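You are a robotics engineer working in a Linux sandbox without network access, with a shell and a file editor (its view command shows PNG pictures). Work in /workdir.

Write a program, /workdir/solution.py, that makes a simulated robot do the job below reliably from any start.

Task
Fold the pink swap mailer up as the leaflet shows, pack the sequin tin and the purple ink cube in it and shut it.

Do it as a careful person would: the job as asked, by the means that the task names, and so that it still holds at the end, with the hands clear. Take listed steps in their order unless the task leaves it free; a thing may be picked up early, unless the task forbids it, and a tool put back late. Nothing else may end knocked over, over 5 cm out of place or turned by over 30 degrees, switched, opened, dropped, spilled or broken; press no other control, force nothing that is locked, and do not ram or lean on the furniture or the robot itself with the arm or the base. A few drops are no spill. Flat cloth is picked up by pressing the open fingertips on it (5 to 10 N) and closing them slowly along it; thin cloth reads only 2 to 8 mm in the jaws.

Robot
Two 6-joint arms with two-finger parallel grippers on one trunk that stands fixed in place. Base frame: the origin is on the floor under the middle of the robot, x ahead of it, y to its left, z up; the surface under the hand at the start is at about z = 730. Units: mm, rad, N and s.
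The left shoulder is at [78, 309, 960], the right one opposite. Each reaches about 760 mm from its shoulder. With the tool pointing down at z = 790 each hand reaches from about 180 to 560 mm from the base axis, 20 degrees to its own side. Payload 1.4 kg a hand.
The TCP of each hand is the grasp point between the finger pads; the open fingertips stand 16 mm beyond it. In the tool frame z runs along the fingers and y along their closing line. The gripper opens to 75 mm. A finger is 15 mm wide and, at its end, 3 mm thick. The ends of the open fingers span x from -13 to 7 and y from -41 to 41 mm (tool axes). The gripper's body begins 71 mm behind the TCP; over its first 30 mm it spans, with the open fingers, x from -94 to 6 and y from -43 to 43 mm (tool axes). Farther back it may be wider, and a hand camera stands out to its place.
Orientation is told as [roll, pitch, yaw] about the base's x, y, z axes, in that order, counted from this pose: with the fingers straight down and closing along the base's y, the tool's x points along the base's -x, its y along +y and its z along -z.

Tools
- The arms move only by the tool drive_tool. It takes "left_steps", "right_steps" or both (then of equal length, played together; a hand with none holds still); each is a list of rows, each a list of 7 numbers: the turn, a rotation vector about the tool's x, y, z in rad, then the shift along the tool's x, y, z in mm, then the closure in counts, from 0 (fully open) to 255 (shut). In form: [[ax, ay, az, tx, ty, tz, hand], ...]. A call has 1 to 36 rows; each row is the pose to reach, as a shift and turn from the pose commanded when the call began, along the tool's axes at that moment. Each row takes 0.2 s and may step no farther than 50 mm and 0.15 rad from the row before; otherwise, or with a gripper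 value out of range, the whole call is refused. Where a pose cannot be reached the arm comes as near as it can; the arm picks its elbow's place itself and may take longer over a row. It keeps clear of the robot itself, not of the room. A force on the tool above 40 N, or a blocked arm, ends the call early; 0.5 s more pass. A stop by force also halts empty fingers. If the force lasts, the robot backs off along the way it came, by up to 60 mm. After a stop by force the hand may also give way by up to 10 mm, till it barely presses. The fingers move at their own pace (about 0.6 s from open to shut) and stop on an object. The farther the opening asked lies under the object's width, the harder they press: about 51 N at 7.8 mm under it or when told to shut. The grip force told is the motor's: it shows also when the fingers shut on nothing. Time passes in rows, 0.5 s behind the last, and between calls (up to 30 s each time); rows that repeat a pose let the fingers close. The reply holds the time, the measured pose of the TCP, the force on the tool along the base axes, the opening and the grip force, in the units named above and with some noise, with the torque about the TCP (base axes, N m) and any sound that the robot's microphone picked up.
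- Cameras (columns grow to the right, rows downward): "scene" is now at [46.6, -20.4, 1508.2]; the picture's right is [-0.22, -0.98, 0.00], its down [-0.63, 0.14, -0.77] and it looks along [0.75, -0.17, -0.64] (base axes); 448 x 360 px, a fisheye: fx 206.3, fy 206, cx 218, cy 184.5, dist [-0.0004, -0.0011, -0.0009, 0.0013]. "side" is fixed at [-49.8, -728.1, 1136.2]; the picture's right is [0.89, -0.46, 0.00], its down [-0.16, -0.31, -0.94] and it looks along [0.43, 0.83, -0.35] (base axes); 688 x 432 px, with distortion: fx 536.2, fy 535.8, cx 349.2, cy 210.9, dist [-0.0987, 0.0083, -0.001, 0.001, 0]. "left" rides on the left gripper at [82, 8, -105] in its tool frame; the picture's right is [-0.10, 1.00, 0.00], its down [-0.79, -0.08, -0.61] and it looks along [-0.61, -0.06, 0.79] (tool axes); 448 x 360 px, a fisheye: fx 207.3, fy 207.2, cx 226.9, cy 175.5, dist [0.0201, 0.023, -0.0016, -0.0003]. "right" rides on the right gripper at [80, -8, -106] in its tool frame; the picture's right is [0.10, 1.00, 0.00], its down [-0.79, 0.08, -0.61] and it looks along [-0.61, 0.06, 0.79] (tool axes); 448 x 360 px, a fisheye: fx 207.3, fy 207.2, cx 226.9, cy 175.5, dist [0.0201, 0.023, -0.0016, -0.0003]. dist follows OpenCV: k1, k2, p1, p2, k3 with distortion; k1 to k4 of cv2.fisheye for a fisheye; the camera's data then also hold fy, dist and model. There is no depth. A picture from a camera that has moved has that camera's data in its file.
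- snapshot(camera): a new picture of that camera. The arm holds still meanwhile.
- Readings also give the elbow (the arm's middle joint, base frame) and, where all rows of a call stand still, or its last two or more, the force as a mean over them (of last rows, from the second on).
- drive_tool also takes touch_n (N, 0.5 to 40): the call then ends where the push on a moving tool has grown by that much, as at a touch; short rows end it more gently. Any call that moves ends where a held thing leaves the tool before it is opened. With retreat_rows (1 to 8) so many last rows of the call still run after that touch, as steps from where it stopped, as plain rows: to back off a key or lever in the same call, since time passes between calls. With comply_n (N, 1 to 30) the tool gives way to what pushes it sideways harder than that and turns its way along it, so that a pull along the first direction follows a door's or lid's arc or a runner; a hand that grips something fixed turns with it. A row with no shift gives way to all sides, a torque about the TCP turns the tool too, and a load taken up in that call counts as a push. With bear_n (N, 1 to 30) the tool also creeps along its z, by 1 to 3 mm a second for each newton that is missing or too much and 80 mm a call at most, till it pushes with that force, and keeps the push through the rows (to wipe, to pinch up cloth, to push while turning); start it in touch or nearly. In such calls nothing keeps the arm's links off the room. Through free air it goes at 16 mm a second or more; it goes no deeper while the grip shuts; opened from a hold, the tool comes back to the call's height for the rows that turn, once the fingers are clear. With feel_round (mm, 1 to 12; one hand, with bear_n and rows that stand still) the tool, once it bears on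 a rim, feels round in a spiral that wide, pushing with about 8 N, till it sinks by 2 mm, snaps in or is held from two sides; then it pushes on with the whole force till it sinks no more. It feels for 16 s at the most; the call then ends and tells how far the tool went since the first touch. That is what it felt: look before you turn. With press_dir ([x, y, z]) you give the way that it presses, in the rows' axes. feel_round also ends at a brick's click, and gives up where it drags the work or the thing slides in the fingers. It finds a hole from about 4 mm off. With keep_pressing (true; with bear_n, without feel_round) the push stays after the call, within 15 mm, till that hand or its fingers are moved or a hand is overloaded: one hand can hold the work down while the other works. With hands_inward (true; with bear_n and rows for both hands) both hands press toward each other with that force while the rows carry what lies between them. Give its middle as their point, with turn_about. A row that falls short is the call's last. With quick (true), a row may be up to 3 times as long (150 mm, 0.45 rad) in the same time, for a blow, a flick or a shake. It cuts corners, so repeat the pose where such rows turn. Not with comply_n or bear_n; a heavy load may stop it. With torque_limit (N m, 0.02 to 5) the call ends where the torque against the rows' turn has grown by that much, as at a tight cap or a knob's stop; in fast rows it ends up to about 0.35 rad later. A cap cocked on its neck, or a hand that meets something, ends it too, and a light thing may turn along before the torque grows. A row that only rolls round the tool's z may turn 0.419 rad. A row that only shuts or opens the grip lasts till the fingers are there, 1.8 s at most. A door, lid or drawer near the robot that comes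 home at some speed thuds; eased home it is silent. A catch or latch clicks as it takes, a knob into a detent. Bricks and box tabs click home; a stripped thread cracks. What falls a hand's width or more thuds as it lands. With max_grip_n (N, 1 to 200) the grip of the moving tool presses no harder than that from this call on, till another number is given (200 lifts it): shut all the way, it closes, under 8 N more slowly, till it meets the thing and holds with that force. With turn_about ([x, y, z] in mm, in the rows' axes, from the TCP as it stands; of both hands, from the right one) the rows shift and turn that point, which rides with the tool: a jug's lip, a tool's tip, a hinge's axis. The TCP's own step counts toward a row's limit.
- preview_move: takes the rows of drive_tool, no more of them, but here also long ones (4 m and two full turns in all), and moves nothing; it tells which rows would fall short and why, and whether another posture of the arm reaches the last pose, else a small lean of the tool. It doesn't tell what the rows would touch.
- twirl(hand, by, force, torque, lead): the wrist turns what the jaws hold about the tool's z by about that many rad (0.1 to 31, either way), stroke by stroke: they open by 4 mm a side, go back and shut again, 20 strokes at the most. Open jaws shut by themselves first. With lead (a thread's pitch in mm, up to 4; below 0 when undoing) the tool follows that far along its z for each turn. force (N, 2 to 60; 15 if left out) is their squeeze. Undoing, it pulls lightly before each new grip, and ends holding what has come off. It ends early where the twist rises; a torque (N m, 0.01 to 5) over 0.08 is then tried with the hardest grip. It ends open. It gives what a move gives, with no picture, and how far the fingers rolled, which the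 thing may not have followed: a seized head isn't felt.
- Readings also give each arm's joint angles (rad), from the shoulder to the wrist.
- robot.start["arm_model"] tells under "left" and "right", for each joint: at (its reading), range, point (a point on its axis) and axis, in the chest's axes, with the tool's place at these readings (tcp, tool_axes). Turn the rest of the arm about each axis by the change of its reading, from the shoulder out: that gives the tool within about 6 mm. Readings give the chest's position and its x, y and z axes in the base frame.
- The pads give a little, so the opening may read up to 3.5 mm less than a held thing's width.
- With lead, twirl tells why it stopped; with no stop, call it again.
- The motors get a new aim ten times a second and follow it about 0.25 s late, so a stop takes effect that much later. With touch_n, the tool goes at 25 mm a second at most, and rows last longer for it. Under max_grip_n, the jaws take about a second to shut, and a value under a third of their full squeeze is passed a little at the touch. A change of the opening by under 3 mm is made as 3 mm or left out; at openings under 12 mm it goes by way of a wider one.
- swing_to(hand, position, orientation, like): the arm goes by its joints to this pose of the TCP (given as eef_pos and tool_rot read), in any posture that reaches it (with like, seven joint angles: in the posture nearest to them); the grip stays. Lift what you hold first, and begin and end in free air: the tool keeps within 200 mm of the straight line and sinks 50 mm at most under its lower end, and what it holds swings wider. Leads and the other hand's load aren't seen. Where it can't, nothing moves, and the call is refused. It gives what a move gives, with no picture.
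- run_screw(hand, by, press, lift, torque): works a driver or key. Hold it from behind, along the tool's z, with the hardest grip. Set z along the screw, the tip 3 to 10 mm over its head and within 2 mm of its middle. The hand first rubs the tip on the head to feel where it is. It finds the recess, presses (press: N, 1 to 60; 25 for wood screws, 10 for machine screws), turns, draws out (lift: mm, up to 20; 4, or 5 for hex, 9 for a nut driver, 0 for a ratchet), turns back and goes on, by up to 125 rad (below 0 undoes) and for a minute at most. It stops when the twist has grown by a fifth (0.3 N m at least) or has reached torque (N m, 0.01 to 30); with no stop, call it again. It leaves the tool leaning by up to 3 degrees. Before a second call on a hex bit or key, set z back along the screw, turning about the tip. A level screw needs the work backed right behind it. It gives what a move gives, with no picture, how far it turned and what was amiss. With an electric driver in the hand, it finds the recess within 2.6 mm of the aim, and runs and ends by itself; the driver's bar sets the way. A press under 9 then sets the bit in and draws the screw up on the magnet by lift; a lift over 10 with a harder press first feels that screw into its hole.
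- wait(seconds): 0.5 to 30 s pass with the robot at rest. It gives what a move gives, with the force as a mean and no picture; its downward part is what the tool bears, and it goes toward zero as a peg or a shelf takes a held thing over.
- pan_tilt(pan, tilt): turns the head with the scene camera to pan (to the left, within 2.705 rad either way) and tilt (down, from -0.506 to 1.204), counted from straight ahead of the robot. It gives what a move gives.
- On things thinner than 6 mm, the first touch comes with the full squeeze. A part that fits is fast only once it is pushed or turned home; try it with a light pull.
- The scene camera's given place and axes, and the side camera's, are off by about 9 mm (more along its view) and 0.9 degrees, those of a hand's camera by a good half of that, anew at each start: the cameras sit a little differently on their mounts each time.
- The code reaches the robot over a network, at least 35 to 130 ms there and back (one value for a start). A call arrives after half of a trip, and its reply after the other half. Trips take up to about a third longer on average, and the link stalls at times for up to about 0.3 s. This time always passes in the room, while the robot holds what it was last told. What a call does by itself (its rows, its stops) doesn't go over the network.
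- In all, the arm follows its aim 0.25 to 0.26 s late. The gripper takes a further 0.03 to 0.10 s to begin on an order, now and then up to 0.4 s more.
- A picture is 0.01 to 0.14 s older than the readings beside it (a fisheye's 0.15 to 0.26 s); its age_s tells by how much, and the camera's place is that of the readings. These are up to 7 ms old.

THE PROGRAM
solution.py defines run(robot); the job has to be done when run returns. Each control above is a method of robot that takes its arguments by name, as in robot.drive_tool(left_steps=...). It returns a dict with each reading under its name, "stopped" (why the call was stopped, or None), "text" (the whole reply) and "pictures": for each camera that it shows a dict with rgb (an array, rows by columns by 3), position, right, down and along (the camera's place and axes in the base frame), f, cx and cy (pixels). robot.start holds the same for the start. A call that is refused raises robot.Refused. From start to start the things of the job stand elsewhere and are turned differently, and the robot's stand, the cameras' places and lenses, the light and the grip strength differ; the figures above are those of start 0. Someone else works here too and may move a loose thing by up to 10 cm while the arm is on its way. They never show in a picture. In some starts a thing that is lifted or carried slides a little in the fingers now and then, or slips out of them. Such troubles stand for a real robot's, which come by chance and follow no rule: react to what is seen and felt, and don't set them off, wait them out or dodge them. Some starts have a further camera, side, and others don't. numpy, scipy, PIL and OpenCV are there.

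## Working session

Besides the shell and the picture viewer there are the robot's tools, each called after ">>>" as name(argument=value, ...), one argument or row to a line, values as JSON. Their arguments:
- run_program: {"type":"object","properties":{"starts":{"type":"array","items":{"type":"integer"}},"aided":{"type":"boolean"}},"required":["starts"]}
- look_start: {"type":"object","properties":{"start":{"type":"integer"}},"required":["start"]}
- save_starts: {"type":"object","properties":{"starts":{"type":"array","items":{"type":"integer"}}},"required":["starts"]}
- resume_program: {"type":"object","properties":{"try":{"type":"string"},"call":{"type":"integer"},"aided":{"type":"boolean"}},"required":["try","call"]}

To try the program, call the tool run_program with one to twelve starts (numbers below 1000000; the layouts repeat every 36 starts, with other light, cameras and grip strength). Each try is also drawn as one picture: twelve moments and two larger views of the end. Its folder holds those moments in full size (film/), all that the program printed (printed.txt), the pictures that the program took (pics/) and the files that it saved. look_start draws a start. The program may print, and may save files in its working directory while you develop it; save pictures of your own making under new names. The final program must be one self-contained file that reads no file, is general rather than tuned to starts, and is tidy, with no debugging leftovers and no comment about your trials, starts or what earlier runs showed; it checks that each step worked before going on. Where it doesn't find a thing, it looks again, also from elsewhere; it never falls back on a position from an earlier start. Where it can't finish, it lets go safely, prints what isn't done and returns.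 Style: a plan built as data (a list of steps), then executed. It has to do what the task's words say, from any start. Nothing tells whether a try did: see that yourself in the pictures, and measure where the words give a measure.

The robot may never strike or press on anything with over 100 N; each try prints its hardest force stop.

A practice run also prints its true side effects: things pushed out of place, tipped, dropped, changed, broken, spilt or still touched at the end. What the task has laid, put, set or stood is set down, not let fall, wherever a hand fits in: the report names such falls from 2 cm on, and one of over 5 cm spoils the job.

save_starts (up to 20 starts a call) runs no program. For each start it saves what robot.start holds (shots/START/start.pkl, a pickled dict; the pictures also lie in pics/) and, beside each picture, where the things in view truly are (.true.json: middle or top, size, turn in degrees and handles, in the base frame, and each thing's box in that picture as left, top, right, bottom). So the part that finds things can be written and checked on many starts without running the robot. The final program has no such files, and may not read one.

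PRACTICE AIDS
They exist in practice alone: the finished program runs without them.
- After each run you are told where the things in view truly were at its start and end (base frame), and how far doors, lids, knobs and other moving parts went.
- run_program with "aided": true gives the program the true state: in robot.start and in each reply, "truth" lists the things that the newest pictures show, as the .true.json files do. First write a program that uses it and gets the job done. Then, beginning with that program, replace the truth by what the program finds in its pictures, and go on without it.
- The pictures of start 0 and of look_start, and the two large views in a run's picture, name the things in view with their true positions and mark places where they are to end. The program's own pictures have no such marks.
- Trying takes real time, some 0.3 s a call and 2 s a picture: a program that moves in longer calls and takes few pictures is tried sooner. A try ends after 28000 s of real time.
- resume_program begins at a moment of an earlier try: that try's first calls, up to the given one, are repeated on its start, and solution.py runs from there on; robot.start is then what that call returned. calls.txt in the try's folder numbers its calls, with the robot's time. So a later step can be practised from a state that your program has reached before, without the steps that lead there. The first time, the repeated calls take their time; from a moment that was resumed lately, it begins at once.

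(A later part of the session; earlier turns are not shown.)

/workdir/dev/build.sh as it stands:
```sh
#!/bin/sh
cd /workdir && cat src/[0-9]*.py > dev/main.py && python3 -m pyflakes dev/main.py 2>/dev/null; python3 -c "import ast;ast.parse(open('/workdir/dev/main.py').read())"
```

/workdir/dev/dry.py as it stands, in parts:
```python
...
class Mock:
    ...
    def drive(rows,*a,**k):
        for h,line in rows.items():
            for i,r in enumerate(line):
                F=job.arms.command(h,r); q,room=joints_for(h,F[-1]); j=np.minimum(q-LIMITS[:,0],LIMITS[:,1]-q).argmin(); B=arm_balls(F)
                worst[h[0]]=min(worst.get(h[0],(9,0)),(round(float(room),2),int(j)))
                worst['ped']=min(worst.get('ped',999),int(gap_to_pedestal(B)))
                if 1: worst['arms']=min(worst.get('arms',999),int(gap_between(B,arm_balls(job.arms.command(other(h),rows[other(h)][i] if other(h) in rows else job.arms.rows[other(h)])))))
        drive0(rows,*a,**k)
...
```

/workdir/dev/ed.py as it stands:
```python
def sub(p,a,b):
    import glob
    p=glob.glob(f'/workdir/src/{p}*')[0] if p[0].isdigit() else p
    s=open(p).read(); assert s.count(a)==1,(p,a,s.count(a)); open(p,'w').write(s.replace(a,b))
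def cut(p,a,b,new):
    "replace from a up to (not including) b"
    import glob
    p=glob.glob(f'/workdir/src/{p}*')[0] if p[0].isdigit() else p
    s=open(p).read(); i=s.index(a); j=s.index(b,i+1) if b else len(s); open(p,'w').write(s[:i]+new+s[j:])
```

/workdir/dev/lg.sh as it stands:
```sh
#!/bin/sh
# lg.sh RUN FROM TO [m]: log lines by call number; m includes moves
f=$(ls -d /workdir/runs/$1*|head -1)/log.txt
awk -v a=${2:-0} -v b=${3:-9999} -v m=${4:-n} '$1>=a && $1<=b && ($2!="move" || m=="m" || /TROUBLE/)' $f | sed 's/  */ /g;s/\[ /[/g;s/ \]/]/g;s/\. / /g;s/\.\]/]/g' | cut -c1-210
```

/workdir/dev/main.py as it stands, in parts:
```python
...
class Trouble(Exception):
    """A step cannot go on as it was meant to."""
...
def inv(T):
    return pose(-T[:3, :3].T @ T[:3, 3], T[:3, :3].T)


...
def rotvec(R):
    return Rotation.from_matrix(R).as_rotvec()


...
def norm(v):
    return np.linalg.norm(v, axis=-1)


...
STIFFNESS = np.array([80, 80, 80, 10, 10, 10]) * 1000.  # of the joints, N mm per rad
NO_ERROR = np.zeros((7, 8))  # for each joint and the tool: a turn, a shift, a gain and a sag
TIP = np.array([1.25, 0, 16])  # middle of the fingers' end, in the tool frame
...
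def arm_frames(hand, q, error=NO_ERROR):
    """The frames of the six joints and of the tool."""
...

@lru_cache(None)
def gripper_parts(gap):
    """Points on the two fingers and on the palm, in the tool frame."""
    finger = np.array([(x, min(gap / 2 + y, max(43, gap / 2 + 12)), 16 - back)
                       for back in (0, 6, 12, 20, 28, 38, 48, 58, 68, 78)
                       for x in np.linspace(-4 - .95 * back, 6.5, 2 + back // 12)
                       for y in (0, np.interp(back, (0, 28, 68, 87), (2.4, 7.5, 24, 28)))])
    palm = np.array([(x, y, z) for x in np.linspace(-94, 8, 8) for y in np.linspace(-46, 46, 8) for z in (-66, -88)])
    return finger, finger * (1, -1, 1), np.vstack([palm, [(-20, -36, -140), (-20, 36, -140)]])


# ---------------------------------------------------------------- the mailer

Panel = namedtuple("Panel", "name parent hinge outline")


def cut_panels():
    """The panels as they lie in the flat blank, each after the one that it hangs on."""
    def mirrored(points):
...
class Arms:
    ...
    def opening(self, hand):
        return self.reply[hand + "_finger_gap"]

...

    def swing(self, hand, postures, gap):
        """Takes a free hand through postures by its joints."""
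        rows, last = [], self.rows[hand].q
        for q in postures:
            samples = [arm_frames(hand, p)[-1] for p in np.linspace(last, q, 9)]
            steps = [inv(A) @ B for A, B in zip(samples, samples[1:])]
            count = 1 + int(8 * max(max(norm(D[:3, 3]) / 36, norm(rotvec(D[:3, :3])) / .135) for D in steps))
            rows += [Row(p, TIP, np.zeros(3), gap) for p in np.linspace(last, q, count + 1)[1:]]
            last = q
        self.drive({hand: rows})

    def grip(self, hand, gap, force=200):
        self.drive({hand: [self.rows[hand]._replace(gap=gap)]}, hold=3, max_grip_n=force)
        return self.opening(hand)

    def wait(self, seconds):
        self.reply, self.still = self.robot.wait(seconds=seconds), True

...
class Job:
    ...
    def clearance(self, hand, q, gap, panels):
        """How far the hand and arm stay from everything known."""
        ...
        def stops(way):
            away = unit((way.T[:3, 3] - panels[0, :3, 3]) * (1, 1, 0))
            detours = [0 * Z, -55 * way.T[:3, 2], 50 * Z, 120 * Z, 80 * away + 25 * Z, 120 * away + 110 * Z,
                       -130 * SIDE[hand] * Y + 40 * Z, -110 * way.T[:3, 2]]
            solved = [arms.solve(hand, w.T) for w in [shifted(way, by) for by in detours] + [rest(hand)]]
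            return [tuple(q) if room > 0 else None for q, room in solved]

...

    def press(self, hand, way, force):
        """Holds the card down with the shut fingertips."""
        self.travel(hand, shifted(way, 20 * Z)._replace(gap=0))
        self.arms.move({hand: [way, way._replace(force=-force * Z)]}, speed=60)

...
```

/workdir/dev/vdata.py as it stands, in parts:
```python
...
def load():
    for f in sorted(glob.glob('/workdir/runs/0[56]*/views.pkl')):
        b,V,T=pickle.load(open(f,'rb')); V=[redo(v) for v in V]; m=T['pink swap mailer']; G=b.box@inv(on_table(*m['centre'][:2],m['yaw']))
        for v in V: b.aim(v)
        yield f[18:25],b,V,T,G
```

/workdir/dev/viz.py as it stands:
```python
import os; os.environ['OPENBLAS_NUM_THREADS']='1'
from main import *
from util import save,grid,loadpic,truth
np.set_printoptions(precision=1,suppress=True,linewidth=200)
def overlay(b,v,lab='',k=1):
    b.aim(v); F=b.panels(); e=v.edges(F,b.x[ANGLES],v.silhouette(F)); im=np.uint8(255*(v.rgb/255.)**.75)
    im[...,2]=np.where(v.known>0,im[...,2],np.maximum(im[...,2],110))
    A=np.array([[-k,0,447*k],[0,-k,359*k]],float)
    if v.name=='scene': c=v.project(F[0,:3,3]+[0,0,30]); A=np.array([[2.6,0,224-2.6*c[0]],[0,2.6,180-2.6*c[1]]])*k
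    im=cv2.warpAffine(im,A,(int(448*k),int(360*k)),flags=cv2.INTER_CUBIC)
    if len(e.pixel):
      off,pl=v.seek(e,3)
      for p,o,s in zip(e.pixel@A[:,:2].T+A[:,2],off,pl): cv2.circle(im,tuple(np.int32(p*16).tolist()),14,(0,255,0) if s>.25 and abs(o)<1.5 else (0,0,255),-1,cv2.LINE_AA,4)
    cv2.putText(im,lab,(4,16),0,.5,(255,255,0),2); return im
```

>>> resume_program(
  try="061_start0",
  call=156,
  aided=true,
)

```text
start 0: the program ran to its end; ended at 425 s after 93 calls; force stops 0; side effects: swap box front is still touched; picture: runs/062_start0/film.png
truly, at the start (base frame, mm): pink swap mailer middle [412.0, -37.0, 731.0], turned 48.0 degrees; sequin tin middle [276.0, -311.0, 739.0], turned 41.0 degrees; pink swap mailer inside top [409.0, -35.0, 732.0], turned 48.0 degrees; purple ink cube middle [468.0, 210.0, 739.0], turned -111.0 degrees; pink swap mailer left front ear middle [399.0, -161.0, 731.0], turned to -0.0 degrees (shut 90.0, open 0.0); pink swap mailer left inner wall middle [307.0, -153.0, 731.0], turned to -0.0 degrees (shut 90.0, open 0.0); pink swap mailer left wall top middle [324.0, -134.0, 731.0], turned to -0.0 degrees (shut 90.0, open 0.0); pink swap mailer left outer wall middle [342.0, -115.0, 731.0], turned to -0.0 degrees (shut 90.0, open 0.0); teal pennant middle [282.0, 485.0, 738.0], turned -90.0 degrees; purple pennant middle [352.0, 460.0, 738.0], turned -90.0 degrees; pink swap mailer front wall middle [468.0, -87.0, 731.0], turned to 0.0 degrees (shut 90.0, open 0.0); pink swap mailer left back ear middle [291.0, -62.0, 731.0], turned to 0.0 degrees (shut 90.0, open 0.0); yellow pennant middle [352.0, 535.0, 738.0], turned -90.0 degrees; pink pennant middle [282.0, 585.0, 738.0], turned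 -90.0 degrees; beige release board middle [387.0, 532.0, 732.0], turned -90.0 degrees; letter r sticker middle [422.0, 485.0, 738.0], turned -90.0 degrees
truly, at the end (base frame, mm): pink swap mailer middle [423.0, -2.0, 731.0], turned -90.0 degrees; sequin tin middle [276.0, -311.0, 739.0], turned 41.0 degrees; pink swap mailer inside top [427.0, -2.0, 732.0], turned -90.0 degrees; purple ink cube middle [523.0, 291.0, 739.0], turned -109.0 degrees; pink swap mailer left front ear middle [373.0, 99.0, 754.0], turned to 0.1 degrees (shut 90.0, open 0.0); pink swap mailer right wall top middle [423.0, -81.0, 779.0], turned to 88.7 degrees (shut 90.0, open 0.0); pink swap mailer right front ear middle [393.0, -80.0, 754.0], turned to 89.4 degrees (shut 90.0, open 0.0); pink swap mailer right inner wall middle [423.0, -78.0, 756.0], turned to 90.4 degrees (shut 90.0, open 0.0); pink swap mailer right outer wall middle [423.0, -83.0, 755.0], turned to 89.4 degrees (shut 90.0, open 0.0); pink swap mailer front wall middle [372.0, -1.0, 755.0], turned to 90.1 degrees (shut 90.0, open 0.0); pink swap mailer left outer wall middle [423.0, 103.0, 732.0], turned to 0.1 degrees (shut 90.0, open 0.0); pink swap mailer right back ear middle [452.0, -80.0, 754.0], turned to 89.4 degrees (shut 90.0, open 0.0); pink swap mailer left wall top middle [424.0, 130.0, 732.0], turned to -0.0 degrees (shut 90.0, open 0.0); pink swap mailer right lid wing middle [478.0, -92.0, 831.0], turned to 0.0 degrees (shut 90.0, open 0.0); pink swap mailer left inner wall middle [424.0, 155.0, 732.0], turned to -0.0 degrees (shut 90.0, open 0.0); pink swap mailer left back ear middle [486.0, 96.0, 754.0], turned to -28.7 degrees (shut 90.0, open 0.0)
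truly, parts that move: pink swap mailer left front ear turns from 90 (shut) to 0 (open) degrees: -0 at the start, -0 to 0.1 on the way, 0.1 at the end; pink swap mailer left inner wall turns from 90 (shut) to 0 (open) degrees: -0 at the start, -0 to -0 on the way, -0 at the end; pink swap mailer left wall top turns from 90 (shut) to 0 (open) degrees: -0 at the start, -0 to -0 on the way, -0 at the end; pink swap mailer left outer wall turns from 90 (shut) to 0 (open) degrees: -0 at the start, -0 to 0.6 on the way, 0.1 at the end; pink swap mailer front wall turns from 90 (shut) to 0 (open) degrees: 0 at the start, 0 to 90.7 on the way, 90.1 at the end; pink swap mailer left back ear turns from 90 (shut) to 0 (open) degrees: 0 at the start, -53.6 to 0 on the way, -28.7 at the end; pink swap mailer right outer wall turns from 90 (shut) to 0 (open) degrees: -0 at the start, -0 to 90.5 on the way, 89.4 at the end; pink swap mailer right back ear turns from 90 (shut) to 0 (open) degrees: 0 at the start, -53.6 to 147.4 on the way, 89.4 at the end
173 raise the front wall and turn it to the robot: the right hand has missed the card
```

```bash
cd /workdir && sh dev/lg.sh 062 0 9999 m
```

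```text
156 STEP 11 raise the back wall
158 move press:964 r lag [2 1 3.3] F [1.1 0.4 10.7] g 0.0
160 move raise_back:1283 l lag [-1.2 -1.2 0.2] F [-1.7 2.6 1.7] g 0.0
161 move raise_back:1284 l lag [-0.8 -3.3 -0.9] F [-0.7 5.7 12.9] g 0.0
163 move raise_back:1286 l lag [-0.2 0.1 2.9] F [-0.2 -0.8 -0.6] g 0.0
164 move let_go:982 l lag [2.9 0.7 1.3] F [0.9 -0.5 0.3] g 0.0
165 move let_go:982 r lag [1.5 -0.4 2.4] F [0.3 0.3 -0.7] g 0.0
169 look raise_back:1290 lrs [0.94] [387 -13 3] d [-0.3 5.3 0.8] F=28/26 B=93/94 L=-2/-0 T=0/-1 LBE=-1 RBE=-30/-29 
169 STEP 12 raise the front wall and turn it to the robot
172 move turn_mailer:1308 r lag [-1.4 -1.4 -2.9] F [-1.2 0.9 1.9] g 16.0
173 PRINT raise the front wall and turn it to the robot: the right hand has missed the card
174 move let_go:982 l lag [-0.6 1.2 2.6] F [0.2 -0.2 -0.8] g 74.9
175 move let_go:977 r lag [-1.5 -1.3 -2.6] F [0.3 0.6 0.3] g 0.0
177 move let_go:982 r lag [0.9 -1.3 5.3] F [2.1 0.1 -1.6] g 22.0
183 look carry_out:1576 lrs [0.93] [391 -38 2] d [-1.8 5.5 0.2] F=24/26 B=85 L=-3 T=0/-1 LBE=-30 RBE=-31 
185 move turn_mailer:1308 r lag [-0.3 -1.7 -1.4] F [0.1 0.5 -0.1] g 15.6
187 move turn_mailer:1311 r lag [-15.1 -5.4 -6.9] F [1 0.8 2.8] g 1.5
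189 move turn_mailer:1313 r lag [-6.4 -3.8 -4.3] F [-0.4 0.3 2.1] g 1.5
190 move let_go:977 r lag [-6.7 -3.4 -4.4] F [-0.3 -1 1.6] g 1.5
192 move let_go:982 r lag [-0.8 -2.2 -0.8] F [1.6 -0.5 -0.6] g 23.6
196 look turn_mailer:1316 lrs [0.82] [420 5 -70] d [-0.7 5.8 0.3] F=49/49 B=86/84 L=-3/-1 T=1 LBE=-29 RBE=-30/-29 
196 STEP 13 fold the right back ear in
201 look hold_front:1327 lrs [0.92] [420 5 -70] d [-1 5.8 0.3] F=49 B=86 L=-3 T=1 LBE=-29 RBE=-29 
204 look hold_front:1336 l [0.94] [421 6 -70] d [0.3 6.8 0.5] F=48/49 B=85/84 L=-3/-1 T=0/-1 LBE=-28/-29 RBE=-29 
206 move hold_front:1339 l lag [0.7 0.6 -1.4] F [0.2 -0.4 0.5] g 39.9
208 move hold_front:1341 l lag [-2.6 -3.8 -2.6] F [-0.2 -0.7 1.6] g 1.5
211 look hold_front:1344 lr [0.95] [425 -2 -90] d [-2.1 5.2 0.2] tilt1 F=89/89 B=84/82 L=-3/-1 T=1/-1 LBE=-28/-29 RBE=-28 
213 move fold_ear:1362 r lag [1 -3.4 -0.3] F [-0.2 0.9 -0.2] g 0.0
214 move fold_ear:1363 r lag [1.4 -0.7 -1.6] F [-0 -3.2 1.4] g 0.0
218 look fold_ear:1366 lr [0.95] [424 -1 -90] d [-0.7 6.1 0.1] tilt1 F=90/89 B=82 L=-2 T=0 LBE=-27/-29 RBE=87/82 
218 STEP 14 fold the right front ear in
220 move fold_ear:1362 r lag [2.2 3.7 -1.4] F [1.1 0.2 -0.3] g 0.0
221 move fold_ear:1363 r lag [-0.4 0.6 1.6] F [-0.6 2.2 -2.1] g 0.0
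225 look fold_ear:1366 lr [0.96] [425 -1 -90] d [-0.5 5.8 0.1] tilt1 F=89/89 B=82 L=-2 T=-0 LBE=-27/-29 RFE=91/88 RBE=86/82 
225 STEP 15 roll the right side wall over and lock it
227 move straighten_back:1377 r lag [-1 1.7 1.9] F [0.2 1.5 -0.3] g 0.0
228 move straighten_back:1378 r lag [1.2 -0.1 -2.2] F [0.1 -1.2 1.2] g 0.0
231 look straighten_back:1379 lr [0.98] [419 -1 -90] d [-0.8 4.6 0.8] F=90/91 B=92/92 L=-1/-1 T=-0 LBE=-29/-29 RFE=90 RBE=85/82 
233 move roll_side:1398 l lag [-1.6 -0.2 1.9] F [1 1.3 -1] g 1.5
234 move roll_side:1399 r lag [-5.6 -0.1 1.5] F [1.2 1.6 -0.5] g 0.0
235 move roll_side:1400 l lag [1.8 2.1 -2.4] F [-1.5 -1.4 3.8] g 1.5 r lag [-2.9 -1.1 1.8] F [0.7 1.9 -0.8] g 0.0
236 move roll_side:1404 r lag [0.8 2.5 -0.1] F [0.8 -0.3 0.5] g 30.0
238 look roll_side:1406 r [0.93] [419 2 -90] d [-0.7 5.9 1] F=91/90 B=87 L=-2 T=-0 LBE=-29/-29 RFE=90/90 RBE=83/90! RO=91/90 RT=8/6 RI=4/6 
239 move roll_side:1409 r lag [0.8 4.4 1.9] F [0.1 0.5 1.2] g 33.1
240 move roll_side:1411 r lag [1.7 -1.9 -4.9] F [-0.3 -0.9 1.9] g 26.2
241 move roll_side:1414 r lag [2.6 -4.2 -5.4] F [0.2 1.2 1.5] g 6.1
243 HEARD click
243 move roll_side:1416 r lag [2.4 -0.7 0.2] F [-0.7 1.6 10.5] g 6.5
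244 move let_go:977 r lag [1.7 -4 -1.9] F [0.7 -1.1 0.1] g 6.5
246 move let_go:982 r lag [-1.9 -1.5 3.4] F [-0.1 1.5 0] g 28.1
249 look roll_side:1420 lr [0.9] [422 4 -90] d [-1.3 6.2 0] L=-2 T=-1 LBE=-29/-29 
249 END sim 424 real 301 cpu 8 pics 24
```

View /workdir/runs/062_start0/film.png

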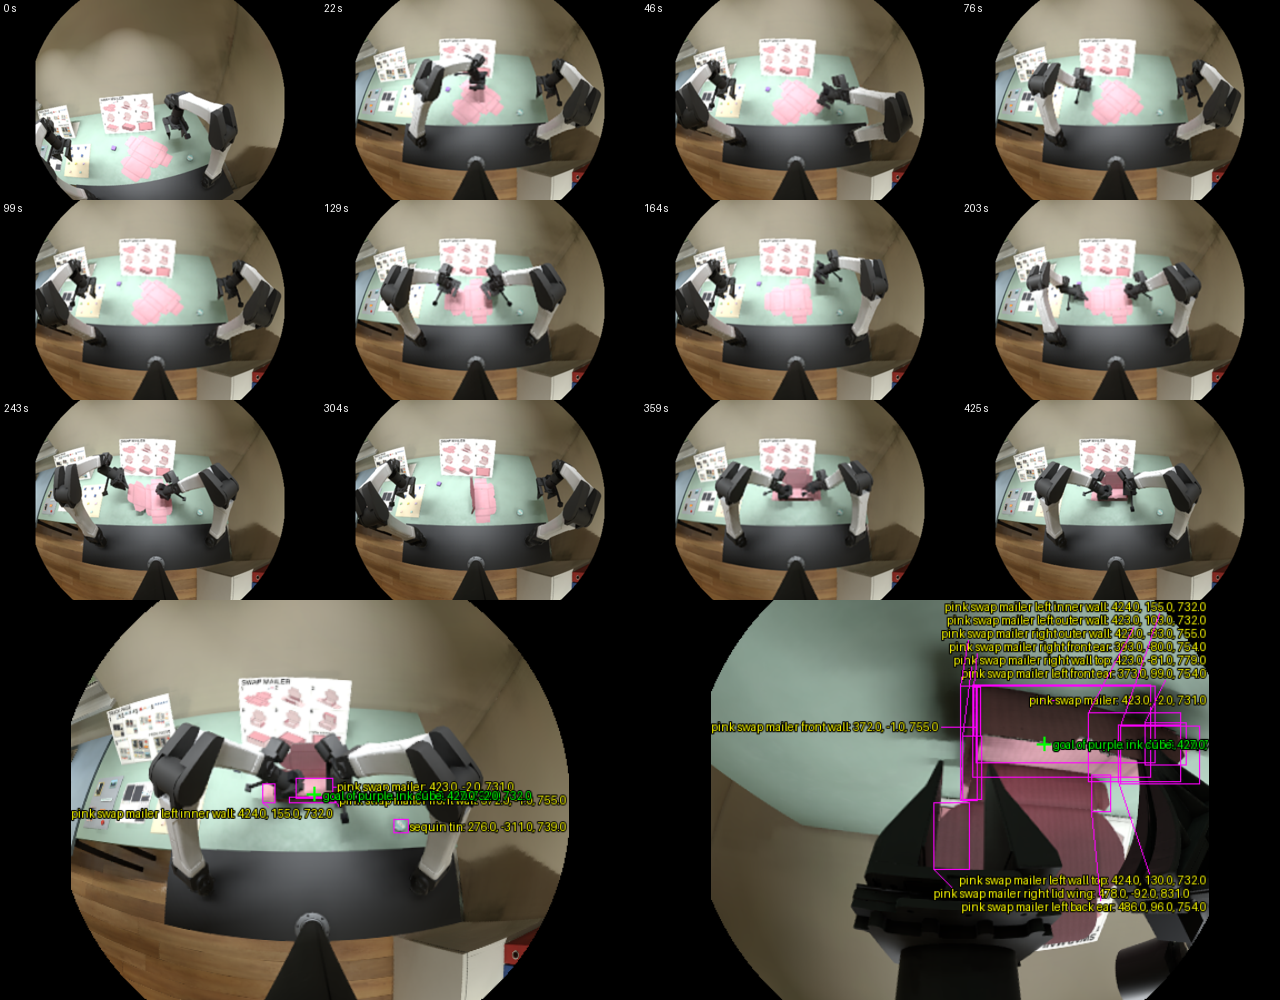

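```bash
cd /workdir && cat > solution.py <<'EOF'
def run(robot):
    for c in ('right','left','scene','side'):
        r=robot.snapshot(camera=c)
        print(c,r['right_finger_gap'],r['right_grip_force'],[(t['name'][17:],t.get('now'),t['centre']) for t in r['truth'] if t['name'] in('pink swap mailer','pink swap mailer front wall')])
    r=robot.wait(seconds=1); print(r['right_finger_gap'],r['right_grip_force'])
EOF
sed -n 1,3p runs/062_start0/calls.txt | cut -c1-200; grep -E '^ *(17[0-8]|18[4-7])' runs/062_start0/calls.txt | cut -c1-200
```

```text
1 1.3 s pan_tilt
2 2.4 s drive_tool
3 4.4 s drive_tool
170 288.0 s drive_tool
171 289.0 s drive_tool
172 291.8 s drive_tool
173 293.4 s drive_tool
174 294.8 s drive_tool
175 295.5 s drive_tool
176 297.1 s drive_tool
177 298.5 s drive_tool
178 299.5 s drive_tool
184 308.3 s drive_tool
185 311.1 s drive_tool
186 312.6 s drive_tool
187 319.1 s drive_tool
```

>>> resume_program(
  try="062_start0",
  call=173,
  aided=true,
)

```text
start 0: the program crashed; ended at 293 s after 1 calls; force stops 0; side effects: none; picture: runs/063_start0/film.png
truly, at the start (base frame, mm): pink swap mailer middle [412.0, -37.0, 731.0], turned 48.0 degrees; sequin tin middle [276.0, -311.0, 739.0], turned 41.0 degrees; pink swap mailer inside top [409.0, -35.0, 732.0], turned 48.0 degrees; purple ink cube middle [468.0, 210.0, 739.0], turned -111.0 degrees; pink swap mailer left front ear middle [399.0, -161.0, 731.0], turned to -0.0 degrees (shut 90.0, open 0.0); pink swap mailer left inner wall middle [307.0, -153.0, 731.0], turned to -0.0 degrees (shut 90.0, open 0.0); pink swap mailer left wall top middle [324.0, -134.0, 731.0], turned to -0.0 degrees (shut 90.0, open 0.0); pink swap mailer left outer wall middle [342.0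, -115.0, 731.0], turned to -0.0 degrees (shut 90.0, open 0.0); teal pennant middle [282.0, 485.0, 738.0], turned -90.0 degrees; purple pennant middle [352.0, 460.0, 738.0], turned -90.0 degrees; pink swap mailer front wall middle [468.0, -87.0, 731.0], turned to 0.0 degrees (shut 90.0, open 0.0); pink swap mailer left back ear middle [291.0, -62.0, 731.0], turned to 0.0 degrees (shut 90.0, open 0.0); yellow pennant middle [352.0, 535.0, 738.0], turned -90.0 degrees; pink pennant middle [282.0, 585.0, 738.0], turned -90.0 degrees; beige release board middle [387.0, 532.0, 732.0], turned -90.0 degrees; letter r sticker middle [422.0, 485.0, 738.0], turned -90.0 degrees
truly, at the end (base frame, mm): pink swap mailer middle [388.0, -34.0, 731.0], turned 9.0 degrees; sequin tin middle [276.0, -311.0, 739.0], turned 41.0 degrees; pink swap mailer inside top [387.0, -30.0, 732.0], turned 9.0 degrees; purple ink cube middle [523.0, 291.0, 739.0], turned -109.0 degrees; pink swap mailer right front ear middle [498.0, -88.0, 740.0], turned to -0.9 degrees (shut 90.0, open 0.0); pink swap mailer front wall middle [399.0, -105.0, 741.0], turned to 25.9 degrees (shut 90.0, open 0.0); pink swap mailer right outer wall middle [491.0, -17.0, 731.0], turned to 0.1 degrees (shut 90.0, open 0.0); pink swap mailer right wall top middle [517.0, -13.0, 731.0], turned to -0.2 degrees (shut 90.0, open 0.0); pink swap mailer right inner wall middle [543.0, -9.0, 731.0], turned to -0.0 degrees (shut 90.0, open 0.0); pink swap mailer back wall middle [379.0, 19.0, 755.0], turned to 84.5 degrees (shut 90.0, open 0.0); pink swap mailer right back ear middle [474.0, 44.0, 752.0], turned to -28.8 degrees (shut 90.0, open 0.0); pink swap mailer right lid wing middle [467.0, 41.0, 830.0], turned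 to 0.0 degrees (shut 90.0, open 0.0); pink swap mailer left front ear middle [300.0, -119.0, 741.0], turned to 0.1 degrees (shut 90.0, open 0.0); pink swap mailer lid middle [378.0, 27.0, 828.0], turned to -0.8 degrees (shut 90.0, open 0.0); pink swap mailer left outer wall middle [284.0, -50.0, 731.0], turned to 0.0 degrees (shut 90.0, open 0.0); pink swap mailer left wall top middle [258.0, -54.0, 731.0], turned to -0.0 degrees (shut 90.0, open 0.0)
truly, parts that move: pink swap mailer left front ear turns from 90 (shut) to 0 (open) degrees: -0 at the start, -0 to 0.1 on the way, 0.1 at the end; pink swap mailer left inner wall turns from 90 (shut) to 0 (open) degrees: -0 at the start, -0 to -0 on the way, -0 at the end; pink swap mailer left wall top turns from 90 (shut) to 0 (open) degrees: -0 at the start, -0 to -0 on the way, -0 at the end; pink swap mailer left outer wall turns from 90 (shut) to 0 (open) degrees: -0 at the start, -0 to 0.5 on the way, 0 at the end; pink swap mailer front wall turns from 90 (shut) to 0 (open) degrees: 0 at the start, 0 to 33.1 on the way, 25.9 at the end; pink swap mailer left back ear turns from 90 (shut) to 0 (open) degrees: 0 at the start, -53.6 to 0 on the way, -53.6 at the end; pink swap mailer tuck flap turns from 90 (shut) to 0 (open) degrees: -0.8 at the start, -1 to -0.8 on the way, -0.9 at the end; pink swap mailer back wall turns from 90 (shut) to 0 (open) degrees: 36.6 at the start, 36.3 to 155.7 on the way, 84.5 at the end
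Traceback (most recent call last):
  File "solution.py", line 4, in run
    print(c,r['right_finger_gap'],r['right_grip_force'],[(t['name'][17:],t.get('now'),t['centre']) for t in r['truth'] if t['name'] in('pink swap mailer','pink swap mailer front wall')])
            ~^^^^^^^^^^^^^^^^^^^^
KeyError: 'right_finger_gap'
```

View /workdir/runs/063_start0/film.png

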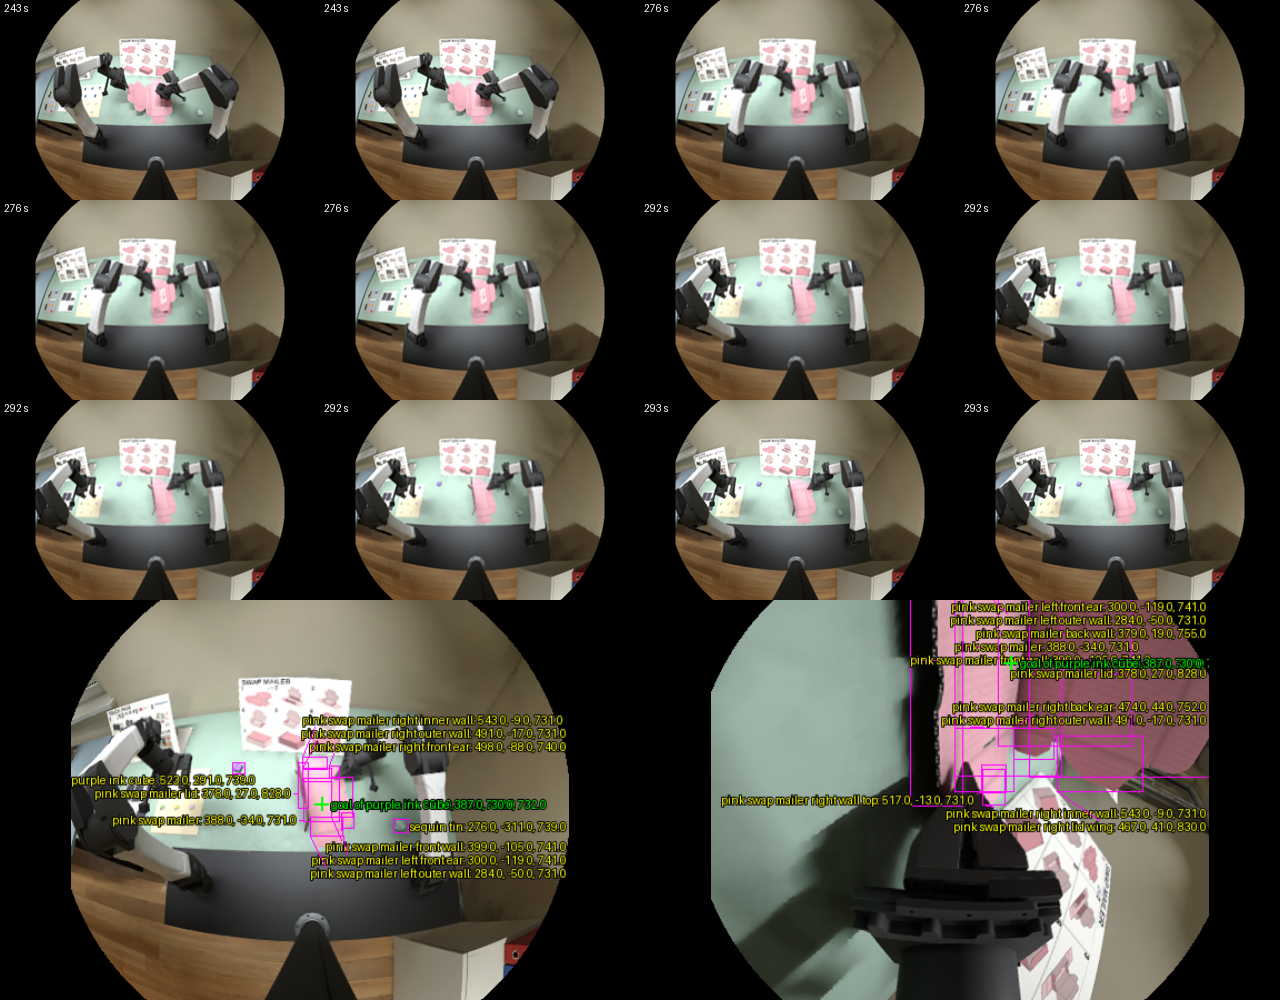

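```bash
cd /workdir && ls runs/063_start0/pics runs/063_start0/film; cat > /tmp/a.py <<'EOF'
import sys; sys.path.insert(0,'/workdir/dev')
from harness import *
import glob,json
job,_,_=pickle.load(open('/workdir/runs/062_start0/ck_169.pkl','rb'))
fs=sorted(glob.glob('/workdir/runs/063_start0/pics/*right.png'))
im=cv2.imread(fs[-1]); im=np.uint8(255*(im/255.)**.6)
cv2.imwrite('/tmp/a.png',cv2.resize(im[::-1,::-1],None,fx=2.2,fy=2.2,interpolation=cv2.INTER_CUBIC))
d=json.load(open(fs[-1][:-4]+'.json')); print(d)
EOF
python3 /tmp/a.py
```

```text
runs/063_start0/film:
00_243s.png
01_243s.png
02_276s.png
03_276s.png
04_276s.png
05_276s.png
06_292s.png
07_292s.png
08_292s.png
09_292s.png
10_293s.png
11_293s.png

runs/063_start0/pics:
210_right.json
210_right.png
{'position': [383.2, -191.7, 805.9], 'right': [-0.1628, 0.5759, 0.8011], 'down': [0.8042, -0.3929, 0.4459], 'along': [0.5716, 0.7169, -0.3992], 'f': 207.3, 'cx': 226.9, 'cy': 175.5, 'fy': 207.2, 'dist': [0.0201, 0.023, -0.0016, -0.0003], 'model': 'fisheye', 'age_s': 0.158}
```

View /tmp/a.png

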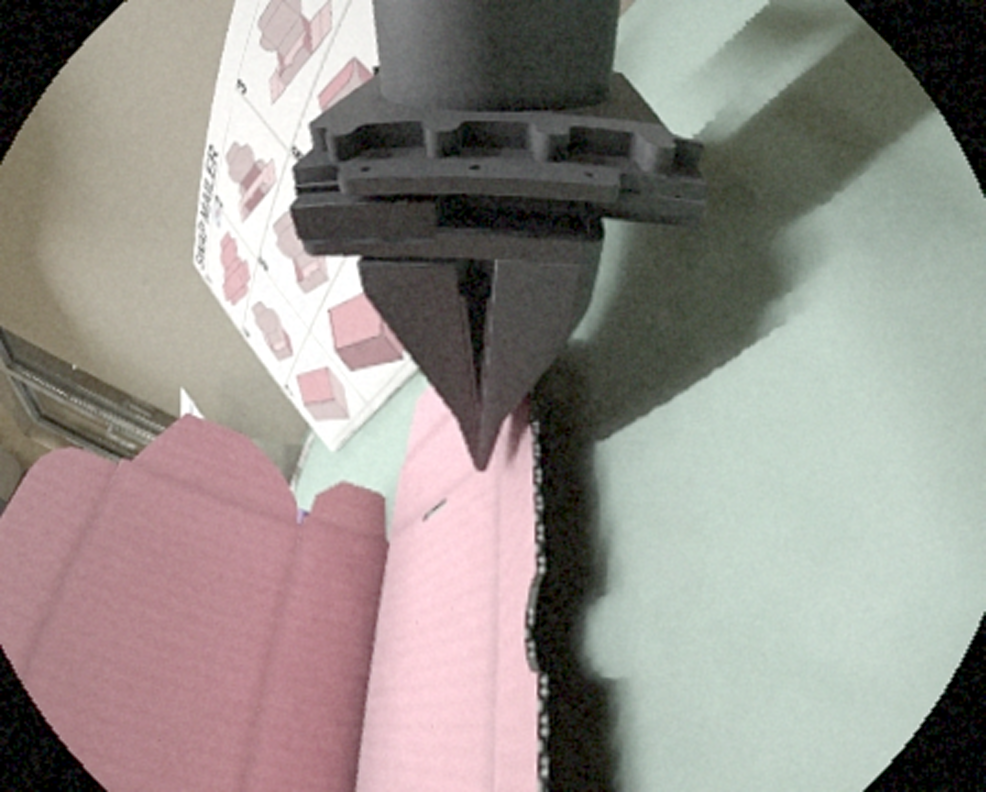

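```bash
cd /workdir && cat > /tmp/e.py <<'EOF'
import sys; sys.path.insert(0,'/workdir/dev')
from ed import *
cut('60','    def swing(','    def grip(','''    def swing(self, hand, legs):
        """Takes a free hand by its joints along legs: from a posture, to a posture, with an opening."""
        rows = [self.rows[hand]._replace(tip=TIP, force=np.zeros(3))]
        for start, end, gap in legs:
            if abs(gap - rows[-1].gap) > 3:
                rows += [rows[-1]] * 2 * (len(rows) > 1) + [rows[-1]._replace(gap=gap)]
            samples = [arm_frames(hand, q)[-1] for q in np.linspace(start, end, 9)]
            steps = [inv(A) @ B for A, B in zip(samples, samples[1:])]
            count = int(.99 + 8 * max(max(norm(D[:3, 3]) / 36, norm(rotvec(D[:3, :3])) / .135) for D in steps))
            rows += [rows[-1]._replace(q=q) for q in np.linspace(start, end, count + 1)[1:]]
        self.drive({hand: rows})

''')
cut('70','''        @lru_cache(None)
        def room(a, b):''','    def press(','''        @lru_cache(None)
        def room(a, b, gap):
            count = 2 + int(abs(np.subtract(a, b)) @ SWAY / 30)
            return min(self.clearance(hand, q, gap, panels) for q in np.linspace(a, b, count))

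        starts, ends = [tuple(arms.rows[hand].q)] + stops(here)[1:], stops(way)
        if ends[0] is None:
            raise Trouble(f"the {hand} hand cannot reach there")
        routes = sorted(([(starts[0], a, here.gap), (a, b, max(gap, here.gap)), (b, ends[0], gap)]
                         for a in starts for b in ends if a and b),
                        key=lambda legs: sum(norm(np.subtract(a, b) * SWAY) for a, b, _ in legs))
        tight = {q: room(q, q, opening) - 1.5 for q, opening in ((starts[0], here.gap), (ends[0], gap))}
        for wanted, legs in itertools.product((20, 10, 3), routes):
            if all(room(a, b, gap) >= min(wanted, tight.get(a, wanted), tight.get(b, wanted)) for a, b, gap in legs):
                return arms.swing(hand, legs)
        raise Trouble(f"there is no free way for the {hand} hand")

''')
sub('20','NO_ERROR = ','SWAY = np.array([500, 450, 350, 250, 200, 100])  # about how far each joint moves the hand, mm per rad\nNO_ERROR = ')
EOF
python3 /tmp/e.py && sh dev/build.sh && python3 dev/dry.py "range(2)" 1 q
cat > solution.py <<'EOF'
import sys; sys.path.insert(0,'/workdir/dev')
import harness
def run(robot): harness.run(robot,resume=('062_start0',249))
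EOF
```

```text
(no output)
```

>>> resume_program(
  try="062_start0",
  call=249,
  aided=true,
)

```text
start 0: the program ran to its end; ended at 878 s after 278 calls; force stops 0; side effects: swap box lid is still touched; picture: runs/064_start0/film.png
truly, at the start (base frame, mm): pink swap mailer middle [412.0, -37.0, 731.0], turned 48.0 degrees; sequin tin middle [276.0, -311.0, 739.0], turned 41.0 degrees; pink swap mailer inside top [409.0, -35.0, 732.0], turned 48.0 degrees; purple ink cube middle [468.0, 210.0, 739.0], turned -111.0 degrees; pink swap mailer left front ear middle [399.0, -161.0, 731.0], turned to -0.0 degrees (shut 90.0, open 0.0); pink swap mailer left inner wall middle [307.0, -153.0, 731.0], turned to -0.0 degrees (shut 90.0, open 0.0); pink swap mailer left wall top middle [324.0, -134.0, 731.0], turned to -0.0 degrees (shut 90.0, open 0.0); pink swap mailer left outer wall middle [342.0, -115.0, 731.0], turned to -0.0 degrees (shut 90.0, open 0.0); teal pennant middle [282.0, 485.0, 738.0], turned -90.0 degrees; purple pennant middle [352.0, 460.0, 738.0], turned -90.0 degrees; pink swap mailer front wall middle [468.0, -87.0, 731.0], turned to 0.0 degrees (shut 90.0, open 0.0); pink swap mailer left back ear middle [291.0, -62.0, 731.0], turned to 0.0 degrees (shut 90.0, open 0.0); yellow pennant middle [352.0, 535.0, 738.0], turned -90.0 degrees; pink pennant middle [282.0, 585.0, 738.0], turned -90.0 degrees; beige release board middle [387.0, 532.0, 732.0], turned -90.0 degrees; letter r sticker middle [422.0, 485.0, 738.0], turned -90.0 degrees
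truly, at the end (base frame, mm): pink swap mailer middle [353.0, -51.0, 731.0], turned -104.0 degrees; sequin tin middle [341.0, -60.0, 741.0], turned -35.0 degrees; pink swap mailer inside top [356.0, -52.0, 732.0], turned -104.0 degrees; pink swap mailer right lid wing middle [331.0, -121.0, 781.0], turned to 88.6 degrees (shut 90.0, open 0.0); pink swap mailer right wall top middle [334.0, -128.0, 779.0], turned to 88.7 degrees (shut 90.0, open 0.0); pink swap mailer lid middle [355.0, -52.0, 797.0], turned to 67.7 degrees (shut 90.0, open 0.0); pink swap mailer right inner wall middle [335.0, -125.0, 756.0], turned to 90.4 degrees (shut 90.0, open 0.0); pink swap mailer tuck flap middle [294.0, -37.0, 802.0], turned to 57.8 degrees (shut 90.0, open 0.0); pink swap mailer right outer wall middle [334.0, -130.0, 755.0], turned to 89.4 degrees (shut 90.0, open 0.0); pink swap mailer right back ear middle [362.0, -134.0, 753.0], turned to 89.5 degrees (shut 90.0, open 0.0); pink swap mailer left wall top middle [371.0, 25.0, 779.0], turned to 96.5 degrees (shut 90.0, open 0.0); pink swap mailer left lid wing middle [364.0, 18.0, 781.0], turned to 97.5 degrees (shut 90.0, open 0.0); pink swap mailer front wall middle [303.0, -39.0, 755.0], turned to 90.8 degrees (shut 90.0, open 0.0); pink swap mailer left outer wall middle [372.0, 27.0, 755.0], turned to 89.5 degrees (shut 90.0, open 0.0); pink swap mailer left front ear middle [343.0, 32.0, 753.0], turned to 89.4 degrees (shut 90.0, open 0.0); pink swap mailer back wall middle [401.0, -63.0, 755.0], turned to 91.6 degrees (shut 90.0, open 0.0)
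truly, parts that move: pink swap mailer left front ear turns from 90 (shut) to 0 (open) degrees: -0 at the start, -0 to 151.9 on the way, 89.4 at the end; pink swap mailer left inner wall turns from 90 (shut) to 0 (open) degrees: -0 at the start, -0 to 107.8 on the way, 82.6 at the end; pink swap mailer left wall top turns from 90 (shut) to 0 (open) degrees: -0 at the start, -0 to 103.3 on the way, 96.5 at the end; pink swap mailer left outer wall turns from 90 (shut) to 0 (open) degrees: -0 at the start, -0 to 90.5 on the way, 89.5 at the end; pink swap mailer front wall turns from 90 (shut) to 0 (open) degrees: 0 at the start, 0 to 91.6 on the way, 90.8 at the end; pink swap mailer left back ear turns from 90 (shut) to 0 (open) degrees: 0 at the start, -28.8 to 148 on the way, 89.4 at the end; pink swap mailer right front ear turns from 90 (shut) to 0 (open) degrees: -0.9 at the start, -0.9 to 157.5 on the way, 89.5 at the end; pink swap mailer right outer wall turns from 90 (shut) to 0 (open) degrees: 0.1 at the start, 0.1 to 90.5 on the way, 89.4 at the end
444 shut the lid: stopped in row 5 (right hand): the held thing left the tool; the commanded pose is now the measured one
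487 shut the lid: it did not come out as it should
527 shut the lid: it did not come out as it should
FAILED 24 shut the lid
```

```bash
cd /workdir && sh dev/lg.sh 064 0 425; sh dev/lg.sh 064 426 490 m
```

```text
249 STEP 16 fold the left back ear in
258 look hold_front:1327 lrs [0.92] [424 2 -90] d [0.1 6.5 0.3] L=-1 T=-0 LBE=-28 
261 look hold_front:1336 r [0.96] [424 4 -90] d [0 8.4 0.4] L=-1/-1 T=0/-1 LBE=-28 
268 look hold_front:1344 lr [0.92] [422 1 -90] d [0.1 6.6 0.2] tilt1 L=-2/-1 T=-0/-1 LBE=-28 
275 look fold_ear:1366 lr [0.94] [422 -0 -90] d [-0.2 5.6 0.1] L=-2 T=-1 LBE=90/82! 
275 STEP 17 fold the left front ear in
282 look fold_ear:1366 lr [0.94] [422 -0 -90] d [0.2 6 0.1] L=-2 T=0 LFE=88/85 LBE=89/82! 
282 STEP 18 roll the left side wall over and lock it
289 look roll_side:1406 l [0.96] [417 -5 -90] d [-1.8 5 0.9] L=-3 T=-1 LFE=83/89! LBE=85/89 LO=88/88 LT=8/6 LI=5/6 
294 HEARD click
300 look roll_side:1420 lr [0.89] [420 -5 -91] d [0.2 5.9 0.5] L=-2 T=-1 
300 STEP 19 fold the right wing
309 look fold_wing:1435 lrs [0.91] [422 -5 -90] d [0.7 5.6 0.6] L=-1 T=-2 
312 look fold_wing:1447 l [0.94] [422 -7 -90] d [0.9 4.2 0.5] L=-1/-1 T=0/-1 
326 look fold_wing:1458 lrs [0.94] [423 -5 -91] d [1.6 5 0.4] L=0/-0 T=-0/-0 RW=96/96 
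326 STEP 20 fold the left wing
332 look fold_wing:1435 lrs [0.91] [422 -5 -91] d [0.9 5.1 0.2] L=-1 T=-1 RW=97/96 
335 look fold_wing:1447 r [0.95] [421 -3 -90] d [0.1 6.7 0.6] L=-1/-0 T=1/-0 RW=96/96 
349 look fold_wing:1458 lrs [0.92] [424 -4 -91] d [0.5 5.1 0.3] L=-1/-0 T=-5/-0 LW=96/98 RW=96/96 
349 STEP 21 fold the tuck flap
355 look hold_front:1327 lrs [0.92] [423 -4 -91] d [0.1 5.2 0.1] L=0 T=-1 LW=97 RW=97/96 
358 look hold_front:1336 l [0.94] [423 -5 -90] d [-0.2 4.5 0.6] L=0/-0 T=1/-0 LW=97/98 RW=97 
365 look hold_front:1344 lr [0.92] [424 -2 -91] d [-0.5 5.8 0.1] tilt1 L=1/-0 T=1 LW=98/98 RW=97 
378 look fold_tuck:1478 lrs [0.84] [432 3 -90] d [-0.4 5.7 0] tilt2 L=-12/-12 T=72/72 LW=99/98 RW=95/94 
378 STEP 22 pack the sequin tin
393 look pack:1491 rs [0.89] [428 3 -90] d [0.2 6.7 -0] L=-10/-12 T=71/72 LW=98 RW=95/94 
397 STEP 23 pack the ink cube
408 look pack:1491 ls [0.88] [428 -1 -90] d [0.3 4.8 0.6] L=-12/-13 T=73/72 LW=96/98 RW=89 
412 STEP 24 shut the lid
417 look hold_front:1327 lrs [0.86] [430 1 -90] d [0.5 5.3 -0] L=-12 T=72 LW=87/84 RW=89 
420 look hold_front:1336 l [0.92] [429 0 -90] d [-0.3 4.1 -0] L=-13/-14 T=72/72 LW=86/84 RW=88 
427 look hold_front:1344 lr [0.85] [428 1 -90] d [-1.2 4.7 0.1] tilt1 L=-13/-14 T=73 LW=85/84 RW=87 
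429 move shut:1510 r lag [-1.2 -0.5 0.7] F [2 -3.6 -0.6] g 59.7
430 move shut:1511 r lag [-0.7 0.5 1.2] F [-0.4 0.5 2] g 35.3
431 move let_go:977 l lag [0 -7.2 -2.3] F [-0.5 0.3 3.1] g 1.5
433 move let_go:982 l lag [-2.1 2.1 5.1] F [0.9 0.6 -0.7] g 23.6
434 move shut:1514 r lag [0.4 -1.4 -3] F [-0.9 0.2 1.8] g 32.3
436 move shut:1514 r lag [1.6 -6.4 -6.3] F [-0.2 1.7 2.5] g 32.3
439 move shut:1514 r lag [1.1 -0.2 -1.2] F [-0.2 0.3 0.6] g 31.9
440 move shut:1514 r lag [2.3 -2.1 -3.7] F [0.6 0.5 1.7] g 32.3
443 move shut:1516 r lag [9.3 -22.7 -23.8] F [-0.9 2.1 4.9] g 66.9
444 STOP stopped in row 5 (right hand): the held thing left the tool; the commanded pose is now the measured one
444 move let_go:982 TROUBLE stopped in row 5 (right hand): the held thing left the tool; the commanded pose is now the measured one
444 PRINT shut the lid: stopped in row 5 (right hand): the held thing left the tool; the commanded pose is now the measured one
445 move let_go:982 l lag [-0.5 0.5 1.7] F [-0.7 -0.9 0.6] g 23.6
446 move let_go:982 r lag [1.2 -0.9 -0.1] F [-1.2 0.6 -0.2] g 65.4
452 look carry_out:1576 lrs [0.98] [372 -26 -92] d [1.1 5.5 0.8] L=35 T=79 LW=81 RW=84/88 
455 look hold_front:1327 lrs [0.97] [372 -26 -92] d [1 5.3 0.8] L=35 T=80 LW=81 RW=85/88 
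459 look hold_front:1336 ls [0.38, 0.94] [370 -59 -93] d [1.8 3.6 0.5] L=39/36 T=70/73 LW=92/91 RW=87/88 
461 move hold_front:1339 l lag [-9.7 -6.5 -15.1] F [-1.6 -1.9 6] g 39.9
463 move hold_front:1341 l lag [-14.4 -2.1 -14.7] F [1.7 -1.9 4.6] g 1.1
466 look hold_front:1344 lr [0.98] [418 -35 -92] d [1 9.1 -0.4] tilt3 L=38/36 T=74/72 LW=92/98 RW=91/88 
468 move shut:1510 r lag [-0.6 2.1 -1.6] F [0.2 -1.2 -0.2] g 60.0
469 move shut:1511 r lag [-4.6 0.6 7.2] F [-0.7 2.1 0.7] g 36.1
470 move let_go:977 l lag [-13.9 -3.3 -15.5] F [-0.3 -0.4 4.2] g 1.1
472 move let_go:982 l lag [0.3 3 4.3] F [0.6 0.9 -1] g 23.2
473 move shut:1514 r lag [-2.9 0.9 2.9] F [0.1 -0.1 -0.2] g 33.1
476 move shut:1514 r lag [0.6 -0.7 0.8] F [-0.7 1.3 0.1] g 33.1
477 move shut:1514 r lag [0.6 -2.2 -0.7] F [0.4 0.7 1] g 33.1
479 move shut:1514 r lag [0.8 -5.1 -4.9] F [1 0.4 1.5] g 33.1
482 move shut:1516 r lag [11.8 -22 -26.3] F [3.8 0.8 12.8] g 66.5
483 move let_go:982 r lag [2.7 -2.1 -2.4] F [-2.2 1.1 -0.1] g 66.9
487 look shut:1520 lrs [0.13, 0.89] [347 -38 -104] d [-0.1 6.5 0.5] L=66/65 T=56/58 LW=134/98! RW=76/89! 
487 PRINT shut the lid: it did not come out as it should
```

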